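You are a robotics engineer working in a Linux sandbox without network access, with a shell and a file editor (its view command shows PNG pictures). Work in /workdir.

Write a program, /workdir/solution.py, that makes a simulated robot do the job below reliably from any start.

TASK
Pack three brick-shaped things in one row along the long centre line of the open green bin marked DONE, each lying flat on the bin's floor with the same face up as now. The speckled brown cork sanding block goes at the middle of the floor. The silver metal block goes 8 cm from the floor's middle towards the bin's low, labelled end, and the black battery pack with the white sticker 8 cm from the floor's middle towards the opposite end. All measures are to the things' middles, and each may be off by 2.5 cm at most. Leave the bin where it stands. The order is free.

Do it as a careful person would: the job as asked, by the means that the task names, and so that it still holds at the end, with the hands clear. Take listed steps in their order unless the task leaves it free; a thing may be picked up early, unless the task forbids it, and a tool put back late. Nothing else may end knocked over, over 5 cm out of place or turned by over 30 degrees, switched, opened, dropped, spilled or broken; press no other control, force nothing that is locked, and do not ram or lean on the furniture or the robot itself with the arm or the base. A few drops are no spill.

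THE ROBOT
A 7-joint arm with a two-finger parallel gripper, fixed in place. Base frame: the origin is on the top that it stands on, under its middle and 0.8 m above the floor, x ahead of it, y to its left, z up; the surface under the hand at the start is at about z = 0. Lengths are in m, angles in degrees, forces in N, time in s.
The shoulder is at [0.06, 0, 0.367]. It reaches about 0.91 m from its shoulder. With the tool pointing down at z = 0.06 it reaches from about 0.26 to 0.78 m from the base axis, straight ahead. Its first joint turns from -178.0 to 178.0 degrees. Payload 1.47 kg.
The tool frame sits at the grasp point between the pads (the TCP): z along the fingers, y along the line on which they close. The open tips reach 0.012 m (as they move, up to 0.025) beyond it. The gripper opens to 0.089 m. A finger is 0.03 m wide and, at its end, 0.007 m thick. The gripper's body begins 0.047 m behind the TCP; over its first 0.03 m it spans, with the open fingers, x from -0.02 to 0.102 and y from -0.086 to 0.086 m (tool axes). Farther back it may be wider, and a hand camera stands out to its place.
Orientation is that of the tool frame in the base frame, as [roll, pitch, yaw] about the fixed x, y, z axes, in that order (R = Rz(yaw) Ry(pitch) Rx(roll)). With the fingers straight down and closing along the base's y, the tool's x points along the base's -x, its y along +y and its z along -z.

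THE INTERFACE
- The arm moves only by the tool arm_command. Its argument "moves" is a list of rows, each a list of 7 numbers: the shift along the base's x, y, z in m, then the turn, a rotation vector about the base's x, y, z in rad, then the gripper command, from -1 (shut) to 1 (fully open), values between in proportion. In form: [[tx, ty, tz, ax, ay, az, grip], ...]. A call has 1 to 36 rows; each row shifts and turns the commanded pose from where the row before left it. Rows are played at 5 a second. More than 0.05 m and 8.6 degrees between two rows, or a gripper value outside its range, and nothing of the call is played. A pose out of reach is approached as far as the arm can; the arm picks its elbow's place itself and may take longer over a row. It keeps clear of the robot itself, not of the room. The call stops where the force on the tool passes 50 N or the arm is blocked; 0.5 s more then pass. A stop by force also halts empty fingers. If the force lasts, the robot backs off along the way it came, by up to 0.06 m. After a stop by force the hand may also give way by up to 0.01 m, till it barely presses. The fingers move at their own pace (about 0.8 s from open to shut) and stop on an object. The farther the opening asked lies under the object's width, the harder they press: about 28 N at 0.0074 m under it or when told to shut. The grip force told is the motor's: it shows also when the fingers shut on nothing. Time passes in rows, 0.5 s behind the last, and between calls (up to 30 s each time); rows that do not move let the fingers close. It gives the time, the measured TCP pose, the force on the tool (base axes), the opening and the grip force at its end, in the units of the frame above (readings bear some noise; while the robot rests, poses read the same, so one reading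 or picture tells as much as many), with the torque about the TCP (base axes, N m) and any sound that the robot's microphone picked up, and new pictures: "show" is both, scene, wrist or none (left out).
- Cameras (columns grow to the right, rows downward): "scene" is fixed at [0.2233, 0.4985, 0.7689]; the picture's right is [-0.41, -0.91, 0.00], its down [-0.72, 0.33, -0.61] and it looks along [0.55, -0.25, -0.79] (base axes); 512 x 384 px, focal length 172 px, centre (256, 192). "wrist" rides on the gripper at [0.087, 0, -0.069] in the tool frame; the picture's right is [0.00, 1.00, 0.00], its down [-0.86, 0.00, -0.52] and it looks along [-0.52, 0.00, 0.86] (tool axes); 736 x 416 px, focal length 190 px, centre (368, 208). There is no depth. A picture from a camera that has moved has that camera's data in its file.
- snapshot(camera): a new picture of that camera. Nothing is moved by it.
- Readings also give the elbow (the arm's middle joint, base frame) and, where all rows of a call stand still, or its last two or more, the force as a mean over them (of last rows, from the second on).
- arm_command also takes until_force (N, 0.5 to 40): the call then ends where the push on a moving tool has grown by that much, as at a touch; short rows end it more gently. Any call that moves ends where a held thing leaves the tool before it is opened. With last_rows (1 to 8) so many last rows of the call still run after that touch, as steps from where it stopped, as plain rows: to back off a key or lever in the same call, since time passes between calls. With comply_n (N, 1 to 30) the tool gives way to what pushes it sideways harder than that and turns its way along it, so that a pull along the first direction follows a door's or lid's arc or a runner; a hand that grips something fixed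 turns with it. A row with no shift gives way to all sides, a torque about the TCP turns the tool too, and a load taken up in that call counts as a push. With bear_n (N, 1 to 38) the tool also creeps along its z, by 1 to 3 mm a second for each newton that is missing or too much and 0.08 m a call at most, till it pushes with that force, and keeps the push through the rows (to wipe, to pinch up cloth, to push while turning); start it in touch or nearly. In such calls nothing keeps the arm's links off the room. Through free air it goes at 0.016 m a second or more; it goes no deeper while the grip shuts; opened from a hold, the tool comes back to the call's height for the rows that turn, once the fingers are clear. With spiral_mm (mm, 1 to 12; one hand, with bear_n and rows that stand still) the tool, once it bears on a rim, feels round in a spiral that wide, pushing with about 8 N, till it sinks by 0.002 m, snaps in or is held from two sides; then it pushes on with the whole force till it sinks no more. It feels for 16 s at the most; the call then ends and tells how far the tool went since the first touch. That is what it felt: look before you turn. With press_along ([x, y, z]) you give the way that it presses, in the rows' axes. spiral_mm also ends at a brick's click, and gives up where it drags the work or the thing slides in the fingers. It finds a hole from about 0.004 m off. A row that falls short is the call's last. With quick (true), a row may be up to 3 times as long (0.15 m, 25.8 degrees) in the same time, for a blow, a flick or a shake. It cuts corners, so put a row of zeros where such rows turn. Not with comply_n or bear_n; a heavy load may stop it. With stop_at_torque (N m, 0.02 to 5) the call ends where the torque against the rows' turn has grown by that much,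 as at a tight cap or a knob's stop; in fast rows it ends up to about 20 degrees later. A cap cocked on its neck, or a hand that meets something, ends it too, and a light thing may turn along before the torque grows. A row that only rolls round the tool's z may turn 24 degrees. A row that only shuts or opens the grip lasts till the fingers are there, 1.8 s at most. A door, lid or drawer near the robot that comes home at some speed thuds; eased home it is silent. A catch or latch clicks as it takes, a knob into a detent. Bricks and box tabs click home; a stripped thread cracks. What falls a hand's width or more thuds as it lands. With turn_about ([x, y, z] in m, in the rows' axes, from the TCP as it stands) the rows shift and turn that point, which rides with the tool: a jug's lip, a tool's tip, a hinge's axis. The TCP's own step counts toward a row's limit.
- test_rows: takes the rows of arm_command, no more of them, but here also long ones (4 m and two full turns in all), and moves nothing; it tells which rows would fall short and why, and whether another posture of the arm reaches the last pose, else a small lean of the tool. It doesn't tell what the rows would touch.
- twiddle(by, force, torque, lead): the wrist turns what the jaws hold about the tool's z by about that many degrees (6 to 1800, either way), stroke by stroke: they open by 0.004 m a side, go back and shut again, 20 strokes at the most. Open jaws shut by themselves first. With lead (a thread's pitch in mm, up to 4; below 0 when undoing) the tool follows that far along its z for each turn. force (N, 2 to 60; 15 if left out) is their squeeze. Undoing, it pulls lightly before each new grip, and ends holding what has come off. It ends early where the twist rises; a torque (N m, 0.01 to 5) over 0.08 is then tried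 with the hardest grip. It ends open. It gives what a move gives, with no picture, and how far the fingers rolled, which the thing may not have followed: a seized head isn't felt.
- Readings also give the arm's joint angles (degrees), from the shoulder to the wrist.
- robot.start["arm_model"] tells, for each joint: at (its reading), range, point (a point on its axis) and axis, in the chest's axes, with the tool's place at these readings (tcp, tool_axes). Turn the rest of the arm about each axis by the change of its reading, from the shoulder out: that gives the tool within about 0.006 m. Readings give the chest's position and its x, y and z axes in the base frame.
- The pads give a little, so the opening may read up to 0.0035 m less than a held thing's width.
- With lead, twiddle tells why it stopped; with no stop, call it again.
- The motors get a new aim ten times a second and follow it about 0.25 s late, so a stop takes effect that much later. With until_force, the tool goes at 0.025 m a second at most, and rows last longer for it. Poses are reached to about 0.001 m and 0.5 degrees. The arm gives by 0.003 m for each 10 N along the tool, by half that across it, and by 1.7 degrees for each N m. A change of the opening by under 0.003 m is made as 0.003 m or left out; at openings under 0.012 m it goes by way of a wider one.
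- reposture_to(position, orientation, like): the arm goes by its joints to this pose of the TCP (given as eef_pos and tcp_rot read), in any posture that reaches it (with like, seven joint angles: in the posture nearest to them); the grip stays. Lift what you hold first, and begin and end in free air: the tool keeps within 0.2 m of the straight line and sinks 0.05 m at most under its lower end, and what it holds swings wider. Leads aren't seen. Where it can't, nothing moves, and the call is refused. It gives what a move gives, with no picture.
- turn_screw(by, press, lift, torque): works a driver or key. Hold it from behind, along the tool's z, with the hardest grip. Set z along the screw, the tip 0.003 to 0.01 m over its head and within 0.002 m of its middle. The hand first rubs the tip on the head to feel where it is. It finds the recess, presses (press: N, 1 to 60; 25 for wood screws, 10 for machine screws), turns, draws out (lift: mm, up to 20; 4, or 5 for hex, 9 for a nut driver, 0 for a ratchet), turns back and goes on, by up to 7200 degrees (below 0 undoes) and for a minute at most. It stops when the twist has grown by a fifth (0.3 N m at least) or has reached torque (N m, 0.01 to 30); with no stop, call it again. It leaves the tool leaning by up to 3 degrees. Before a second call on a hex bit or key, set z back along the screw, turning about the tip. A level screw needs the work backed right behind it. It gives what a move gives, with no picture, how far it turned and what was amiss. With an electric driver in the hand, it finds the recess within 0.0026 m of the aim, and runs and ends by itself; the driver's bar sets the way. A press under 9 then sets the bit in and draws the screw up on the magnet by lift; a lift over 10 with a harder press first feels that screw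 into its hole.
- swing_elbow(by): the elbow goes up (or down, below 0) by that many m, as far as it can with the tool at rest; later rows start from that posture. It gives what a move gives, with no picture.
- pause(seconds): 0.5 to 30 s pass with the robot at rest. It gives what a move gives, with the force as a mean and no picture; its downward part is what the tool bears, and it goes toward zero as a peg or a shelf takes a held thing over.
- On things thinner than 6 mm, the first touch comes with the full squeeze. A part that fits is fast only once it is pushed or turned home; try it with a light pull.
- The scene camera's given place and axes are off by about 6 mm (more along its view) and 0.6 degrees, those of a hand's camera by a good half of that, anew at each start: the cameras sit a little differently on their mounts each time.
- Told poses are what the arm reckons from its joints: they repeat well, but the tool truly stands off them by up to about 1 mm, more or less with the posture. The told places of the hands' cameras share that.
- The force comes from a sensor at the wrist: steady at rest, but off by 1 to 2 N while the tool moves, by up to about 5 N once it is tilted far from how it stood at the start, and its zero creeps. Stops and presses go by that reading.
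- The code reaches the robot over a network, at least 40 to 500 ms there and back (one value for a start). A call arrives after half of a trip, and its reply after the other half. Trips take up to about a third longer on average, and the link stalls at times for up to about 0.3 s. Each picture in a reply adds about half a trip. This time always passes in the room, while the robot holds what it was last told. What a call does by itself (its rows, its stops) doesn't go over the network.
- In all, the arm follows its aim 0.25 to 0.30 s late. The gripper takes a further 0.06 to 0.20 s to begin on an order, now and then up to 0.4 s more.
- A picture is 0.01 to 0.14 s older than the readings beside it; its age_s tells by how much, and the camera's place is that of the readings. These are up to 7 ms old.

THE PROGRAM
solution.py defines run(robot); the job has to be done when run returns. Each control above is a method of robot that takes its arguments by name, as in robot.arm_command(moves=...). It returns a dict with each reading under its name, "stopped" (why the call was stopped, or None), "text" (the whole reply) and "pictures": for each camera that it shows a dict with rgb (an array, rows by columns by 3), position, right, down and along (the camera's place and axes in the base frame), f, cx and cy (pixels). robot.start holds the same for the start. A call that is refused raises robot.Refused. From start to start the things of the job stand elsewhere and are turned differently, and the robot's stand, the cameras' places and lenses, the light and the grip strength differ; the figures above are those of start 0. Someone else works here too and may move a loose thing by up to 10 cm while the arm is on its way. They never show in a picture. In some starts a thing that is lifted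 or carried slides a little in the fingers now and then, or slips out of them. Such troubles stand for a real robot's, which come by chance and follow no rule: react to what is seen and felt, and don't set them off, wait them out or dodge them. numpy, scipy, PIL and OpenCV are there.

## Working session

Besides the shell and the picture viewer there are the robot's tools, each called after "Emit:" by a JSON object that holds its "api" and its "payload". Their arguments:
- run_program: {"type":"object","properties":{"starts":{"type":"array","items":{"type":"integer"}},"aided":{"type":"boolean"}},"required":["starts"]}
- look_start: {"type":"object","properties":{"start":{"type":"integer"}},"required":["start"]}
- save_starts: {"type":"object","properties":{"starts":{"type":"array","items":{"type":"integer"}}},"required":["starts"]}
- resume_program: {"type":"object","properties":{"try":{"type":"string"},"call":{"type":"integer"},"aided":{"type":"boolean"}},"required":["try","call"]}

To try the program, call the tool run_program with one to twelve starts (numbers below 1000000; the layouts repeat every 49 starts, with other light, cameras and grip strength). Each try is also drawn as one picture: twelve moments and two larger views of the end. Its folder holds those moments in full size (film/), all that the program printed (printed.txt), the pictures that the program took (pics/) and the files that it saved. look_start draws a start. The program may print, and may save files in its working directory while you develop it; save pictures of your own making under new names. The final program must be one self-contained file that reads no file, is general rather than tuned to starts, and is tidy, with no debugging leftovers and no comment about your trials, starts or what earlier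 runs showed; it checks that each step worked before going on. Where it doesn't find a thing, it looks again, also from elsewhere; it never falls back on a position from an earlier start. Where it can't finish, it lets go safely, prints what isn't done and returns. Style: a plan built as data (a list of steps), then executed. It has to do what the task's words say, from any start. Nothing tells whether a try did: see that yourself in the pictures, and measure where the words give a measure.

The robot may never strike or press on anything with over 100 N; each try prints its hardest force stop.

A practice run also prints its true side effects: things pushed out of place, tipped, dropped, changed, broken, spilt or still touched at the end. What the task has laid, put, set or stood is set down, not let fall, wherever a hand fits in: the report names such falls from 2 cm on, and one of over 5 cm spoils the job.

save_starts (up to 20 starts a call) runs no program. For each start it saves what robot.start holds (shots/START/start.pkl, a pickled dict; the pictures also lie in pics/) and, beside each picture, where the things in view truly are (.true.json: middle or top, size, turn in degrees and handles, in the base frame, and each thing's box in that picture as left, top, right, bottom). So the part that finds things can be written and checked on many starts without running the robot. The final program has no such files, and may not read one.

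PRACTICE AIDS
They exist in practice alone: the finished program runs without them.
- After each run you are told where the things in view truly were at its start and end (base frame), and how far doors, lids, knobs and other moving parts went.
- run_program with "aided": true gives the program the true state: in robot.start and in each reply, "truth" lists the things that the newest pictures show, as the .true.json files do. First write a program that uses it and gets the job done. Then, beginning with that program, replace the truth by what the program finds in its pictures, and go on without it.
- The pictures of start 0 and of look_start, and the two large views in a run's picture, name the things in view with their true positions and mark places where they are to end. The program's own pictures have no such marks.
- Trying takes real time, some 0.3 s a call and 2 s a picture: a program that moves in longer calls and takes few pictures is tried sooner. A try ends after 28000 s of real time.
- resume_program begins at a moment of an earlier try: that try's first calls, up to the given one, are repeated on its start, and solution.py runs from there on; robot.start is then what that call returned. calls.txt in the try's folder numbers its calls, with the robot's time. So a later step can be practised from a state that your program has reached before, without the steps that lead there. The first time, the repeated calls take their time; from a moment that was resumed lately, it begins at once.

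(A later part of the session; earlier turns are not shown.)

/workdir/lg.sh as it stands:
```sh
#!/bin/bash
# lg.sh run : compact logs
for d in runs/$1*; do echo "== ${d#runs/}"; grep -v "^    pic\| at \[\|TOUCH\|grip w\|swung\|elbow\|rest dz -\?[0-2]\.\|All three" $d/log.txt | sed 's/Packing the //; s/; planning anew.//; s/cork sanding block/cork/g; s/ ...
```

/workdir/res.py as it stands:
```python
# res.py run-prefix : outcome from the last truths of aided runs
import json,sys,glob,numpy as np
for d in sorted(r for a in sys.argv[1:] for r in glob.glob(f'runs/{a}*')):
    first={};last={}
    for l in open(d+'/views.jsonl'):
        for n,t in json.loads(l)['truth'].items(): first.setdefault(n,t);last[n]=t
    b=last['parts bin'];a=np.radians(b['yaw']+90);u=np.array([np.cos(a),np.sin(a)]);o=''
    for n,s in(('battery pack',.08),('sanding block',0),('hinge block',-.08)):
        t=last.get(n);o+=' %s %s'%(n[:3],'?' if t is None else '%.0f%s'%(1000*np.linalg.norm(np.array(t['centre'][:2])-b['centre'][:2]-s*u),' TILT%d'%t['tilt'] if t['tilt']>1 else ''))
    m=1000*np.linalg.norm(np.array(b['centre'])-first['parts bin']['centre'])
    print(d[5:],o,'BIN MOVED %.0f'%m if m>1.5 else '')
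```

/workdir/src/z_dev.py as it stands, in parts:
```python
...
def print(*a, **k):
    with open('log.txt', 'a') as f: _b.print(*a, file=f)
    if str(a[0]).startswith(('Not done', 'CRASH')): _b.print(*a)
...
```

Emit:
{"api": "run_program", "payload": {"starts": [90,95,139,64,92,69,93,49,134,140], "aided": true}}

```text
start 90: the program ran to its end; ended at 341 s after 214 calls; force stops 0; side effects: sander tipped; picture: runs/022_start90/film.png
truly, at the start (base frame, m): sanding block middle [0.592, 0.048, 0.015], turned 90.0 degrees; riveted parts bin top [0.319, 0.214, 0.004], turned 87.0 degrees; hinge block middle [0.776, 0.191, 0.011], turned 0.0 degrees; battery pack middle [0.356, 0.374, 0.023], turned -8.0 degrees; air cell middle [0.42, -0.148, 0.017]; air cell middle [0.62, -0.148, 0.017]; air cell middle [0.221, -0.148, 0.017]
truly, at the end (base frame, m): sanding block middle [0.317, 0.212, 0.019], turned 177.0 degrees; riveted parts bin top [0.319, 0.214, 0.004], turned 87.0 degrees; hinge block middle [0.405, 0.21, 0.015], turned 87.0 degrees; battery pack middle [0.235, 0.218, 0.027], turned -3.0 degrees; parts bin middle [0.319, 0.214, 0.045], turned 87.0 degrees; upholstery bench first drawer middle [0.52, 0.263, -0.124], slid to 0.011 (shut 0.0, open 0.331); air cell middle [0.42, -0.148, 0.017]
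truly, parts that move: upholstery bench first drawer slides from 0 (shut) to 331 (open) mm: 11 at the start, 11 to 11 on the way, 11 at the end

start 95: the program ran to its end; ended at 239 s after 141 calls; force stops 0; side effects: none; picture: runs/022_start95/film.png
truly, at the start (base frame, m): sanding block middle [0.097, -0.564, 0.015], turned 0.0 degrees; riveted parts bin top [0.228, -0.236, 0.004], turned -76.0 degrees; hinge block middle [0.315, -0.592, 0.011], turned -90.0 degrees; battery pack middle [0.168, 0.186, 0.023], turned 2.0 degrees; parts bin middle [0.228, -0.236, 0.045], turned -76.0 degrees
truly, at the end (base frame, m): sanding block middle [0.221, -0.237, 0.019], turned 105.0 degrees; riveted parts bin top [0.228, -0.236, 0.004], turned -76.0 degrees; hinge block middle [0.146, -0.257, 0.015], turned -76.0 degrees; battery pack middle [0.308, -0.215, 0.027], turned -166.0 degrees; parts bin middle [0.228, -0.236, 0.045], turned -76.0 degrees
truly, parts that move: upholstery bench first drawer slides from 0 (shut) to 331 (open) mm: 11 at the start, 11 to 11 on the way, 11 at the end

start 139: the program ran to its end; ended at 187 s after 99 calls; force stops 0; side effects: none; picture: runs/022_start139/film.png
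truly, at the start (base frame, m): sanding block middle [0.592, 0.048, 0.015], turned 90.0 degrees; riveted parts bin top [0.319, 0.214, 0.004], turned 87.0 degrees; hinge block middle [0.776, 0.191, 0.011], turned 0.0 degrees; battery pack middle [0.356, 0.374, 0.023], turned -8.0 degrees; parts bin middle [0.319, 0.214, 0.045], turned 87.0 degrees
truly, at the end (base frame, m): sanding block middle [0.317, 0.215, 0.019], turned 86.0 degrees; riveted parts bin top [0.319, 0.214, 0.004], turned 87.0 degrees; hinge block middle [0.399, 0.207, 0.015], turned -93.0 degrees; battery pack middle [0.23, 0.205, 0.027], turned 1.0 degrees; parts bin middle [0.319, 0.214, 0.045], turned 87.0 degrees; upholstery bench first drawer middle [0.52, 0.263, -0.124], slid to 0.011 (shut 0.0, open 0.331); air cell middle [0.42, -0.148, 0.017]
truly, parts that move: upholstery bench first drawer slides from 0 (shut) to 331 (open) mm: 11 at the start, 11 to 11 on the way, 11 at the end

start 64: the program ran to its end; ended at 568 s after 299 calls; force stops 0; side effects: none; picture: runs/022_start64/film.png
truly, at the start (base frame, m): sanding block middle [0.133, -0.8, 0.015], turned 0.0 degrees; riveted parts bin top [0.22, -0.401, 0.004], turned -174.0 degrees; hinge block middle [0.39, -0.78, 0.011], turned -90.0 degrees; battery pack middle [0.173, -0.082, 0.023], turned 10.0 degrees; parts bin middle [0.22, -0.401, 0.045], turned -174.0 degrees; air cell middle [-0.148, -0.42, 0.017]; air cell middle [-0.148, -0.62, 0.017]; air cell middle [-0.148, -0.221, 0.017]
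truly, at the end (base frame, m): sanding block middle [0.22, -0.396, 0.019], turned 6.0 degrees; riveted parts bin top [0.22, -0.401, 0.004], turned -174.0 degrees; hinge block middle [0.212, -0.337, 0.015], turned 7.0 degrees; battery pack middle [0.231, -0.487, 0.027], turned -83.0 degrees; parts bin middle [0.22, -0.401, 0.045], turned -174.0 degrees; upholstery bench first drawer middle [0.263, -0.52, -0.124], slid to 0.011 (shut 0.0, open 0.331); air cell middle [-0.148, -0.221, 0.017]; air cell middle [-0.148, -0.42, 0.017]
truly, parts that move: upholstery bench first drawer slides from 0 (shut) to 331 (open) mm: 11 at the start, 11 to 11 on the way, 11 at the end

start 92: the program ran to its end; ended at 340 s after 164 calls; force stops 0; side effects: none; picture: runs/022_start92/film.png
truly, at the start (base frame, m): sanding block middle [0.055, -0.176, 0.015], turned 0.0 degrees; hinge block middle [0.201, -0.152, 0.011], turned -90.0 degrees; battery pack middle [0.199, 0.477, 0.023], turned -94.0 degrees
truly, at the end (base frame, m): sanding block middle [0.037, 0.396, 0.019], turned 0.0 degrees; riveted parts bin top [0.037, 0.393, 0.004], turned -180.0 degrees; hinge block middle [0.038, 0.478, 0.015], turned 0.0 degrees; battery pack middle [0.038, 0.308, 0.027], turned -90.0 degrees; parts bin middle [0.037, 0.393, 0.045], turned -180.0 degrees; air cell middle [-0.198, 0.43, 0.017]; air cell middle [-0.198, 0.23, 0.017]; neck pad middle [-0.23, 0.65, 0.025]
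truly, parts that move: upholstery bench first drawer slides from 0 (shut) to 331 (open) mm: 11 at the start, 11 to 11 on the way, 11 at the end

start 69: the program ran to its end; ended at 254 s after 137 calls; force stops 0; side effects: none; picture: runs/022_start69/film.png
truly, at the start (base frame, m): sanding block middle [0.892, 0.123, 0.015], turned 90.0 degrees; riveted parts bin top [0.383, -0.017, 0.004], turned -159.0 degrees; hinge block middle [0.668, 0.204, 0.011], turned 0.0 degrees; battery pack middle [0.3, 0.239, 0.023], turned -100.0 degrees; parts bin middle [0.383, -0.017, 0.045], turned -159.0 degrees
truly, at the end (base frame, m): sanding block middle [0.386, -0.016, 0.019], turned 20.0 degrees; riveted parts bin top [0.383, -0.017, 0.004], turned -160.0 degrees; hinge block middle [0.353, 0.066, 0.015], turned 20.0 degrees; battery pack middle [0.415, -0.095, 0.027], turned -69.0 degrees; parts bin middle [0.383, -0.017, 0.045], turned -160.0 degrees; air cell middle [0.52, -0.248, 0.017]; air cell middle [0.321, -0.248, 0.017]
truly, parts that move: upholstery bench first drawer slides from 0 (shut) to 331 (open) mm: 11 at the start, 11 to 11 on the way, 11 at the end

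start 93: the program ran to its end; ended at 264 s after 141 calls; force stops 0; side effects: none; picture: runs/022_start93/film.png
truly, at the start (base frame, m): sanding block middle [0.753, -0.444, 0.015], turned 45.0 degrees; riveted parts bin top [0.489, -0.188, 0.004], turned 121.0 degrees; hinge block middle [0.827, -0.286, 0.011], turned -45.0 degrees; battery pack middle [0.272, -0.037, 0.023], turned -127.0 degrees; air cell middle [0.263, -0.473, 0.017]; air cell middle [0.122, -0.331, 0.017]; parts bin middle [0.489, -0.188, 0.045], turned 121.0 degrees; air cell middle [0.405, -0.614, 0.017]
truly, at the end (base frame, m): sanding block middle [0.494, -0.187, 0.019], turned -60.0 degrees; riveted parts bin top [0.489, -0.188, 0.004], turned 121.0 degrees; hinge block middle [0.561, -0.142, 0.015], turned -58.0 degrees; battery pack middle [0.417, -0.231, 0.027], turned -149.0 degrees; parts bin middle [0.489, -0.188, 0.045], turned 121.0 degrees
truly, parts that move: upholstery bench first drawer slides from 0 (shut) to 331 (open) mm: 11 at the start, 11 to 11 on the way, 11 at the end

start 49: the program ran to its end; ended at 284 s after 166 calls; force stops 0; side effects: none; picture: runs/022_start49/film.png
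truly, at the start (base frame, m): sanding block middle [0.648, 0.049, 0.015], turned 90.0 degrees; riveted parts bin top [0.312, 0.105, 0.004], turned -23.0 degrees; hinge block middle [0.86, 0.239, 0.011], turned 0.0 degrees; battery pack middle [0.172, 0.385, 0.023], turned 56.0 degrees; parts bin middle [0.312, 0.105, 0.045], turned -23.0 degrees
truly, at the end (base frame, m): sanding block middle [0.309, 0.101, 0.019], turned 157.0 degrees; riveted parts bin top [0.312, 0.105, 0.004], turned -23.0 degrees; hinge block middle [0.278, 0.026, 0.015], turned -23.0 degrees; battery pack middle [0.345, 0.182, 0.027], turned 67.0 degrees; parts bin middle [0.312, 0.105, 0.045], turned -23.0 degrees; air cell middle [0.42, -0.148, 0.017]; air cell middle [0.221, -0.148, 0.017]; air cell middle [0.62, -0.148, 0.017]
truly, parts that move: upholstery bench first drawer slides from 0 (shut) to 331 (open) mm: 11 at the start, 11 to 11 on the way, 11 at the end

start 134: the program ran to its end; ended at 163 s after 94 calls; force stops 0; side effects: none; picture: runs/022_start134/film.png
truly, at the start (base frame, m): sanding block middle [0.062, -0.205, 0.015], turned -135.0 degrees; riveted parts bin top [0.309, -0.387, 0.004], turned 11.0 degrees; hinge block middle [0.049, -0.328, 0.011], turned 135.0 degrees; battery pack middle [0.481, -0.704, 0.023], turned -53.0 degrees; parts bin middle [0.309, -0.387, 0.045], turned 11.0 degrees; air cell middle [0.444, -0.163, 0.017]; air cell middle [0.303, -0.022, 0.017]; air cell middle [0.585, -0.305, 0.017]
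truly, at the end (base frame, m): sanding block middle [0.31, -0.39, 0.019], turned -169.0 degrees; riveted parts bin top [0.309, -0.387, 0.004], turned 11.0 degrees; hinge block middle [0.324, -0.471, 0.015], turned 11.0 degrees; battery pack middle [0.292, -0.302, 0.027], turned 101.0 degrees; parts bin middle [0.309, -0.387, 0.045], turned 11.0 degrees; air cell middle [0.444, -0.163, 0.017]; air cell middle [0.585, -0.305, 0.017]; air cell middle [0.303, -0.022, 0.017]
truly, parts that move: upholstery bench first drawer slides from 0 (shut) to 331 (open) mm: 11 at the start, 11 to 11 on the way, 11 at the end; upholstery bench second drawer slides from 0 (shut) to 331 (open) mm: 0 at the start, 0 to 0 on the way, 0 at the end

start 140: the program ran to its end; ended at 149 s after 90 calls; force stops 0; side effects: none; picture: runs/022_start140/film.png
truly, at the start (base frame, m): sanding block middle [0.58, -0.2, 0.015], turned 90.0 degrees; riveted parts bin top [0.298, -0.13, 0.004], turned 90.0 degrees; hinge block middle [0.611, -0.086, 0.011], turned 0.0 degrees; battery pack middle [0.293, 0.142, 0.023], turned 160.0 degrees; parts bin middle [0.298, -0.13, 0.045], turned 90.0 degrees
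truly, at the end (base frame, m): sanding block middle [0.302, -0.131, 0.019], turned 89.0 degrees; riveted parts bin top [0.298, -0.13, 0.004], turned 90.0 degrees; hinge block middle [0.383, -0.131, 0.015], turned -91.0 degrees; battery pack middle [0.214, -0.129, 0.027], turned 179.0 degrees; parts bin middle [0.298, -0.13, 0.045], turned 90.0 degrees; air cell middle [0.37, -0.398, 0.017]; air cell middle [0.171, -0.398, 0.017]; upholstery bench first drawer middle [0.47, 0.013, -0.124], slid to 0.011 (shut 0.0, open 0.331); air cell middle [0.57, -0.398, 0.017]
truly, parts that move: upholstery bench first drawer slides from 0 (shut) to 331 (open) mm: 11 at the start, 11 to 11 on the way, 11 at the end
```

```bash
cd /workdir && python res.py 022 && ./lg.sh 022 | grep -v "err 0\|PLAN.* pick\|tumbled\|deliver\|rest dz\|left the tool" | uniq -c | cut -c5-
```

```text
022_start134  bat 7 san 3 hin 5 
022_start139  bat 16 san 2 hin 3 
022_start140  bat 4 san 4 hin 5 
022_start49  bat 4 san 5 hin 6 
022_start64  bat 7 san 5 hin 16 
022_start69  bat 5 san 3 hin 8 
022_start90  bat 4 san 3 TILT180 hin 6 
022_start92  bat 5 san 3 hin 5 
022_start93  bat 4 san 5 hin 6 
022_start95  bat 3 san 7 hin 5 
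  1 == 022_start134
  1 battery: the battery isn't where it was
  1 == 022_start139
  1 t14 PLAN batter 4.5 drag [51.54 0.48 0.04 0. -0. 30.3 ] move [0.15 0. ] 0
  1 battery: stopped in row 2: the force on the tool changed by as much as was asked; the commanded pose now lies on the row's line, a
  1 == 022_start140
  1 == 022_start49
  2 cork: the cork slipped out of the fingers
  1 t163 PLAN silver 8.3 drag [ 17.1 0.81 0.03 38.67 -11.13 -13.56] move [-0.09 0. ] -30
  1 silver: the silver slipped out of the fingers
  1 == 022_start64
  5 battery: the battery slipped out of the fingers
  1 t277 PLAN cork s 18.3 push [-90.48 0.78 0.03 24.89 2.38 5.12] move [ 0.047 -0.011] -55
  1 t310 PLAN cork s 6.1 drag [-82.36 0.8 0.04 31.86 26.73 45.31] move [-0.075 0.13 ] 0
  1 t388 PLAN silver 6.2 drag [-66.37 0.82 0.03 47.48 -18. -15.82] move [-0.045 0.078] -30
  2 silver: the silver slipped out of the fingers
  1 t546 PLAN silver 0.0 err inf 
  1 == 022_start69
  1 t68 PLAN cork s 19.3 push [ 3.15 0.81 0.03 37.88 3.29 4.22] move [0.009 0.044] -50
  1 t98 PLAN cork s 19.1 push [ 7.76 0.8 0.03 37.92 2.74 -86.49] move [0.004 0.014] -25
  1 t134 PLAN cork s 8.8 drag [10.8 0.83 0.03 48.62 20.09 29.09] move [-0.09 0. ] -30
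  1 == 022_start90
  1 t14 PLAN batter 4.5 drag [51.58 0.48 0.04 0. -0. 30.9 ] move [0.15 0. ] 0
  3 cork: the cork slipped out of the fingers
  1  stop: stopped in row 12: the arm was blocked (forearm on [0.5879, 0.0373, 0.1712] F [0.0, 0.2, 0.0] w 0.0887
  1 cork: stopped in row 12: the arm was blocked (forearm on something outside); the commanded pose is now the measured one
  1  stop: stopped in row 23: the arm was blocked; the comman [0.5594, 0.0444, 0.1674] F [-0.2, 0.3, -0.2] w 0.0887
  1 cork: stopped in row 23: the arm was blocked; the commanded pose is now the measured one
  1 == 022_start92
  1 t15 PLAN batter 3.9 drag [ 73.79 0.5 0.04 -0. 0. -77.75] move [0.04 0. ] 0
  1 t110 PLAN cork s 19.4 push [-112.94 0.21 0.03 -23.49 -8.8 109.39] move [0.045 0.008] 51
  1 t159 PLAN cork s 7.3 drag [-81.24 0.19 0.04 -19.62 15.5 107.73] move [-0. -0.09] 0
  1 == 022_start93
  1 t65 PLAN cork s 18.6 push [-37.88 0.78 0.03 24.91 2.21 4.75] move [0.025 0.016] -43
  1 t97 PLAN cork s 8.8 drag [-33.17 0.81 0.03 35.48 24.68 47.5 ] move [-0.13 0.075] 30
  1 t183 PLAN silver 5.4 drag [-20.07 0.81 0.03 37.25 -15.76 -19.65] move [-0.078 0.045] 0
  1 == 022_start95
  1 battery: the battery slipped out of the fingers
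  1 cork: the cork isn't where it was
  1 silver: the silver slipped out of the fingers
```

```bash
cd /workdir && sed -n '/^t[0-9]* PLAN batter 0.0/,/PLAN silver/p' runs/022_start90/log.txt | sed 's/| sil.*//; s/| bin.*| cor/cor/; s/  */ /g; s/Packing the cork sanding block//' | cut -c1-130 | tail -n +8; grep -B4 -A4 "force on the tool" runs/022_start139/log.txt | sed 's/  */ /g' | cut -c1-130
```

```text
t101 PLAN cork s 0.5 deliver [-5. 0.] yaw -90 face 0 gate
 t104 at [24.3 0.5 0.07 0.36 0.27 62.93] dq [ 3. 0. -3. 0. 3. -0. -2.]
 pic11 W cor d3 s0.96 e(-0,-0,7)0 
 stop: stopped in row 8: the held thing left the tool; th [0.3697, 0.2119, 0.0934] F [-0.3, 0.3, 0.1] w 0.0473
: the cork sanding block slipped out of the fingers; planning anew.
 t112 at [34.06 0.34 0.15 15. 0.09 27.35] dq [-2. 0. 2. -0. 2. -0. -1.]
 pic12 W cor d3 s0.96 e(-1,-1,0)0 TILT180 
 t120 at [ 33.81 0.33 0.15 15. -0.21 -81.77] dq [-21. -1. 28. -1. 24. 1. -17.]
 pic13 W cor d4 s0.89 e(-1,2,0)0 TILT180 
 tumbled fit cor d4 s0.89 face 1 tilt 180 e [-1. 0. 0.] true tilt 180
t121 PLAN cork s 12.2 pick [ 36.7 0.38 0.05 -18.87 -30.04 55.67]
 t129 at [ 41.66 0.4 0.1 -21.48 -28.33 50.33] dq [-35. 7. 37. -3. -22. 11. 18.]
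 pic14 W cor d4 s0.89 e(-1,0,0)0 TILT180 
 grip w 0.0621 of 0.062 28.2 F [-0.3, 0.8, 0.4]
t137 PLAN cork s 10.1 deliver [-256. 130.] yaw 100 face 5 over
 elbow 0.10 -> 0.05 in 1.6s, tool moved 0.2 dq [-17. 2. 17. -2. -14. 5. 12.]
 stop: stopped in row 5: the held thing left the tool; th [0.4061, 0.213, 0.1486] F [-0.4, 0.5, -0.1] w 0.0473
: the cork sanding block slipped out of the fingers; planning anew.
 t144 swung
 t145 at [29.44 0.39 0.16 0. 0. 54.56] dq [-2. 0. 2. -0. -0. 0. 0.]
 pic15 W cor d3 s0.96 e(-2,-1,0)-0 TILT180 
 t151 at [ 37.33 0.36 0.15 15. 0.18 108.69] dq [-1. 0. 2. -0. 2. 0. -1.]
 pic16 W cor d3 s0.96 e(1,-1,0)-0 TILT180 
 tumbled fit cor d4 s0.92 face 1 tilt 180 e [-1. -1. 0.] true tilt 180
t152 PLAN cork s 12.1 pick [37.16 0.39 0.05 27.57 22.47 36.2 ]
 t157 at [32.92 0.36 0.1 25.93 24.38 40.33] dq [ 45. -14. -21. -4. 157. 65. -124.]
 pic17 W cor d3 s0.96 e(-2,-1,0)-0 TILT180 
 grip w 0.0621 of 0.062 27.6 F [0.2, 0.1, 0.5]
t165 PLAN cork s 10.1 deliver [-258. 126.] yaw 82 face 4 over
 elbow 0.13 -> 0.13 in 1.2s, tool moved 0.3 dq [ 43. -14. -22. -6. 159. 72. -126.]
 stop: stopped in row 20: the held thing left the tool; t [0.5502, 0.1854, 0.1112] F [-0.1, 0.7, -0.1] w 0.0473
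: the cork sanding block slipped out of the fingers; planning anew.
 t176 swung
 t177 at [18.18 0.47 0.15 15. 0.07 27.25] dq [-1. 0. 0. -0. -0. 0. 0.]
 pic18 W cor d3 s0.95 e(-2,-0,0)-0 TILT180 
 t184 at [ 14.38 0.45 0.15 15. -0.13 -54.47] dq [ 13. 0. -12. -0. 10. 0. -7.]
 pic19 W cor d3 s0.95 e(-2,1,0)0 TILT180 
 tumbled fit cor d3 s0.95 face 1 tilt 180 e [-2. 0. 0.] true tilt 180
t185 PLAN cork s 10.8 pick [ 13.03 0.49 0.03 8.95 33.98 -105.74]
 t190 at [ 8.36 0.48 0.09 5.79 34.58 -100.14] dq [ 6. 0. -5. -2. 11. 3. -11.]
 pic20 W cor d4 s0.96 e(-1,2,0)-0 TILT180 
 grip w 0.0621 of 0.062 27.6 F [0.5, 0.2, 0.7]
t198 PLAN cork s 10.0 deliver [-274. 101.] yaw 93 face 4 over
 t201 at [ 12.48 0.54 0.09 -17.4 -53.37 -111.39] dq [ 29. 10. -42. 1. 35. -12. -13.]
 stop: stopped in row 13: TOUCH [0.5857, 0.1169, 0.0614] F [-0.1, 0.6, 0.7] w 0.0621
 rest dz -1.1
 t210 swung
 t211 at [ 15.43 0.59 0.3 -16.64 -18.68 -112.94] dq [ 1. -0. -2. 0. 1. -0. 0.]
 pic21 W cor d14 s0.00 e(0,-1,0)79 TILT90 
 t216 at [ 10.97 0.5 0.19 15. -0.1 -135.37] dq [ 4. 0. -4. 0. 2. -0. -1.]
 pic22 W cor d14 s0.00 e(0,-1,0)79 TILT90 
 tumbled fit cor d6 s0.95 face 4 tilt 90 e [-1. 2. 0.] true tilt 90
t217 PLAN cork s 6.0 pick [ 9.59 0.53 0.11 12.02 54.1 75.27]
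 stop: stopped in row 12: the arm was blocked (forearm on [0.5879, 0.0373, 0.1712] F [0.0, 0.2, 0.0] w 0.0887
: stopped in row 12: the arm was blocked (forearm on something outside); the commanded pose is now the measured one; planning anew
 t232 swung
 t233 at [ 5.4 0.53 0.18 -1.98 19.91 59.79] dq [-2. 0. 3. -0. 1. -0. -3.]
 pic23 W cor d14 s0.00 e(-1,2,0)80 TILT90 
 t239 at [10.56 0.43 0.15 45. 0.2 27.2 ] dq [-43. 9. 47. -1. 20. -3. -29.]
 pic24 W cor d14 s0.00 e(-1,2,0)80 TILT90 
 tumbled fit cor d5 s0.95 face 5 tilt 90 e [-1. 0. 0.] true tilt 90
t240 PLAN cork s 8.2 pick [ 9.47 0.53 0.11 14.54 53.66 -107.85]
 elbow 0.10 -> 0.04 in 3.1s, tool moved 0.1 dq [-23. 2. 25. -0. 9. -1. -13.]
 stop: stopped in row 23: the arm was blocked; the comman [0.5594, 0.0444, 0.1674] F [-0.2, 0.3, -0.2] w 0.0887
: stopped in row 23: the arm was blocked; the commanded pose is now the measured one; planning anew.
 t252 swung
 t253 at [21.24 0.36 0.32 29.58 -5.24 98.86] dq [ 0. 0. -0. -0. -1. -0. 1.]
 pic25 W cor d14 s0.00 e(-1,0,0)78 TILT90 
 t261 at [10.72 0.49 0.19 15. 0. -0. ] dq [-7. 0. 7. 0. -3. -0. 3.]
 pic26 W cor d14 s0.00 e(-1,0,0)78 TILT90 
 tumbled fit cor d5 s0.92 face 5 tilt 90 e [-1. 0. 0.] true tilt 90
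t262 PLAN cork s 5.8 pick [ 11.93 0.54 0.11 -18.72 -52.73 -113.06]
 t269 at [ 17.71 0.55 0.15 -25.49 -50.55 -121.69] dq [ 14. 2. -22. 0. 16. -6. -3.]
 pic27 W cor d7 s0.96 e(-1,2,0)79 TILT90 
 grip w 0.0621 of 0.062 28.0 F [0.0, 0.5, 0.0]
t277 PLAN cork s 4.1 deliver [-5. 0.] yaw 180 face 0 over
 pic28 W cor d7 s0.96 e(1,2,-0)-27 TILT90 
 t284 at [ 33.75 0.38 0.06 -29.42 19.87 -30.92] dq [-8. 0. 9. -0. -3. -1. 1.]
 stop: stopped in row 10: TOUCH [0.3725, 0.2089, 0.0369] F [-0.1, 0.2, 0.1] w 0.0621
 rest dz 6.7
 t296 at [ 39.52 0.38 0.15 -15. 0.13 -135.49] dq [-2. 0. 2. 0. -1. -0. 0.]
 pic29 W cor d3 s0.95 e(-2,1,0)0 TILT180 
t298 PLAN cork s 0.0 err 0.0034 
 t303 at [ 15.67 0.7 0.11 15. -0.15 -27.57] dq [-5. 0. 6. -0. -8. 0. 4.]
 pic30 W cor d3 s0.95 e(-2,1,0)0 TILT180 
t304 PLAN silver 4.1 pick [ 14.72 0.74 0.03 12.21 17.39 -107.39]
t14 PLAN batter 4.5 drag [51.54 0.48 0.04 0. -0. 30.3 ] move [0.15 0. ] 0
 t24 at [51.54 0.48 0.11 0. -0. 30.3 ] dq [ 12. 0. -11. -0. 9. 0. -6.]
 pic3 W | bin d7 s0.83 e(0,1)-0 | bat d3 s0.97 e(-0,-2,-1)0 | cor d7 s0.96 e(2,-6,0)0 | sil d9 s0.94 e(8,-2,0)-2
 stop: stopped in row 2: TOUCH [0.3562, 0.3728, 0.0603] F [-0.7, 0.5, 1.6] w 0.0801
Packing the battery pack: stopped in row 2: the force on the tool changed by as much as was asked; the commanded pose now lies on 
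 t36 at [50.71 0.46 0.14 0. 0. 27.81] dq [ 12. 0. -11. -0. 7. 0. -5.]
 pic4 W | bin d7 s0.71 e(0,-1)0 | bat d3 s0.96 e(1,-2,-1)-1 | cor d7 s0.96 e(2,-6,0)0 | sil d9 s0.94 e(8,-2,0)-2
t37 PLAN batter 5.0 pick [ 45.78 0.52 0.04 -29.36 21.12 -42.52]
 t44 at [ 43.17 0.55 0.1 -30.2 19.82 -40.1 ] dq [ 9. 1. -17. -1. 13. 3. -8.]
```

```bash
cd /workdir && ls runs/022_start90/film | tr '\n' ' '; awk '$2>215 && $2<252' runs/022_start90/calls.txt | tr '\n' ';'; cat > solution.py <<'EOF'
def run(robot):
    s=robot.start
    print(s["joint angles"], s["elbow"], s["eef_pos"], s["tcp_rot"], s["stopped"])
EOF
```

```text
00_0s.png 01_23s.png 02_51s.png 03_71s.png 04_88s.png 05_104s.png 06_136s.png 07_163s.png 08_195s.png 09_232s.png 10_291s.png 11_341s.png 139 216.3 s arm_command;140 217.4 s pause;141 217.4 s snapshot;142 219.0 s test_rows;143 226.8 s arm_command;144 229.6 s arm_command;145 232.4 s reposture_to;146 232.4 s test_rows;147 233.4 s arm_command;148 234.4 s pause;149 234.5 s snapshot;150 235.6 s test_rows;151 238.6 s arm_command;152 239.6 s pause;153 239.8 s snapshot;154 242.7 s swing_elbow;155 242.8 s test_rows;156 247.9 s arm_command;
```

Emit:
{"api": "resume_program", "payload": {"try": "022_start90", "call": 143}}

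```text
start 90: the program ran to its end; ended at 227 s after 0 calls; force stops 0; side effects: sander tipped; picture: runs/023_start90/film.png
truly, at the start (base frame, m): sanding block middle [0.592, 0.048, 0.015], turned 90.0 degrees; riveted parts bin top [0.319, 0.214, 0.004], turned 87.0 degrees; hinge block middle [0.776, 0.191, 0.011], turned 0.0 degrees; battery pack middle [0.356, 0.374, 0.023], turned -8.0 degrees; air cell middle [0.42, -0.148, 0.017]; air cell middle [0.62, -0.148, 0.017]; air cell middle [0.221, -0.148, 0.017]
truly, at the end (base frame, m): sanding block middle [0.586, 0.099, 0.055], turned -169.0 degrees; riveted parts bin top [0.319, 0.214, 0.004], turned 87.0 degrees; hinge block middle [0.776, 0.191, 0.011], turned 0.0 degrees; battery pack middle [0.236, 0.217, 0.027], turned -3.0 degrees; air cell middle [0.62, -0.148, 0.017]; air cell middle [0.42, -0.148, 0.017]; air cell middle [0.82, -0.148, 0.017]; parts bin middle [0.319, 0.214, 0.045], turned 87.0 degrees; upholstery bench first drawer middle [0.52, 0.263, -0.124], slid to 0.011 (shut 0.0, open 0.331); air cell middle [0.221, -0.148, 0.017]
truly, parts that move: upholstery bench first drawer slides from 0 (shut) to 331 (open) mm: 11 at the start, 11 to 11 on the way, 11 at the end
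[-52.3, 39.3, 48.0, 115.2, 19.0, 43.9, -62.7] [0.2209, -0.1439, 0.571] [0.5784, 0.0483, 0.1641] [-146.0, -25.5, 30.0] None
```

```bash
cd /workdir && ls runs/023_start90/film | tail -2; python - <<'EOF'
import cv2,glob
im=cv2.imread('runs/023_start90/film.png');print(im.shape)
cv2.imwrite('v/x.png',im[600:1000,40:600])
EOF
```

```text
10_195s.png
11_227s.png
(1000, 1280, 3)
```

View /workdir/v/x.png

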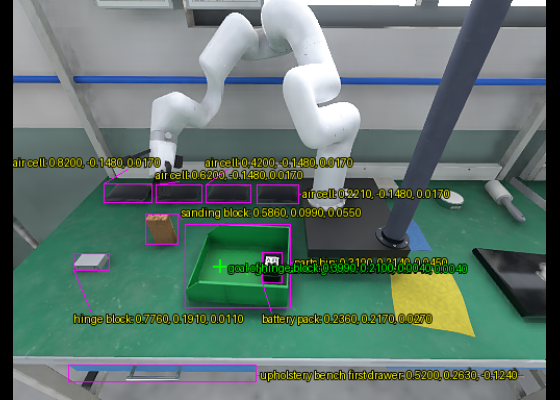

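```bash
cd /workdir && ls && wc -l src/*.py && cat build.sh
```

```text
build.sh
calib.py
common.py
crop.py
dv.py
ed.py
ev1.py
ev2.py
ev2b.py
ev2c.py
fz.py
fz2.py
kin.py
lg.sh
m2.py
mont.py
pics
probe.py
res.py
runs
shots
solution.py
src
src_v1
start0
summ.py
t.py
t2.py
tb.py
tp.py
tr.py
tv.py
tv2.py
v
  138 src/a_head.py
  421 src/b_vision.py
   55 src/c_room.py
  192 src/d_motion.py
  115 src/e_world.py
  344 src/f_plans.py
  375 src/g_run.py
   80 src/z_dev.py
 1720 total
#!/bin/bash
# build.sh [dev|quiet]
cd /workdir
python - "$1" <<'PY'
import sys
parts=[open(f'src/{n}.py').read().strip('\n') for n in('a_head','b_vision','c_room','d_motion','e_world','f_plans','g_run')]
s='\n\n\n'.join(parts)+'\n'
if sys.argv[1]: s+=open('src/z_dev.py').read().replace('VERBOSE_FLAG',str(sys.argv[1]=='dev'))
open('solution.py','w').write(s)
PY
python -c "import ast;ast.parse(open('/workdir/solution.py').read())"; wc -l solution.py
```

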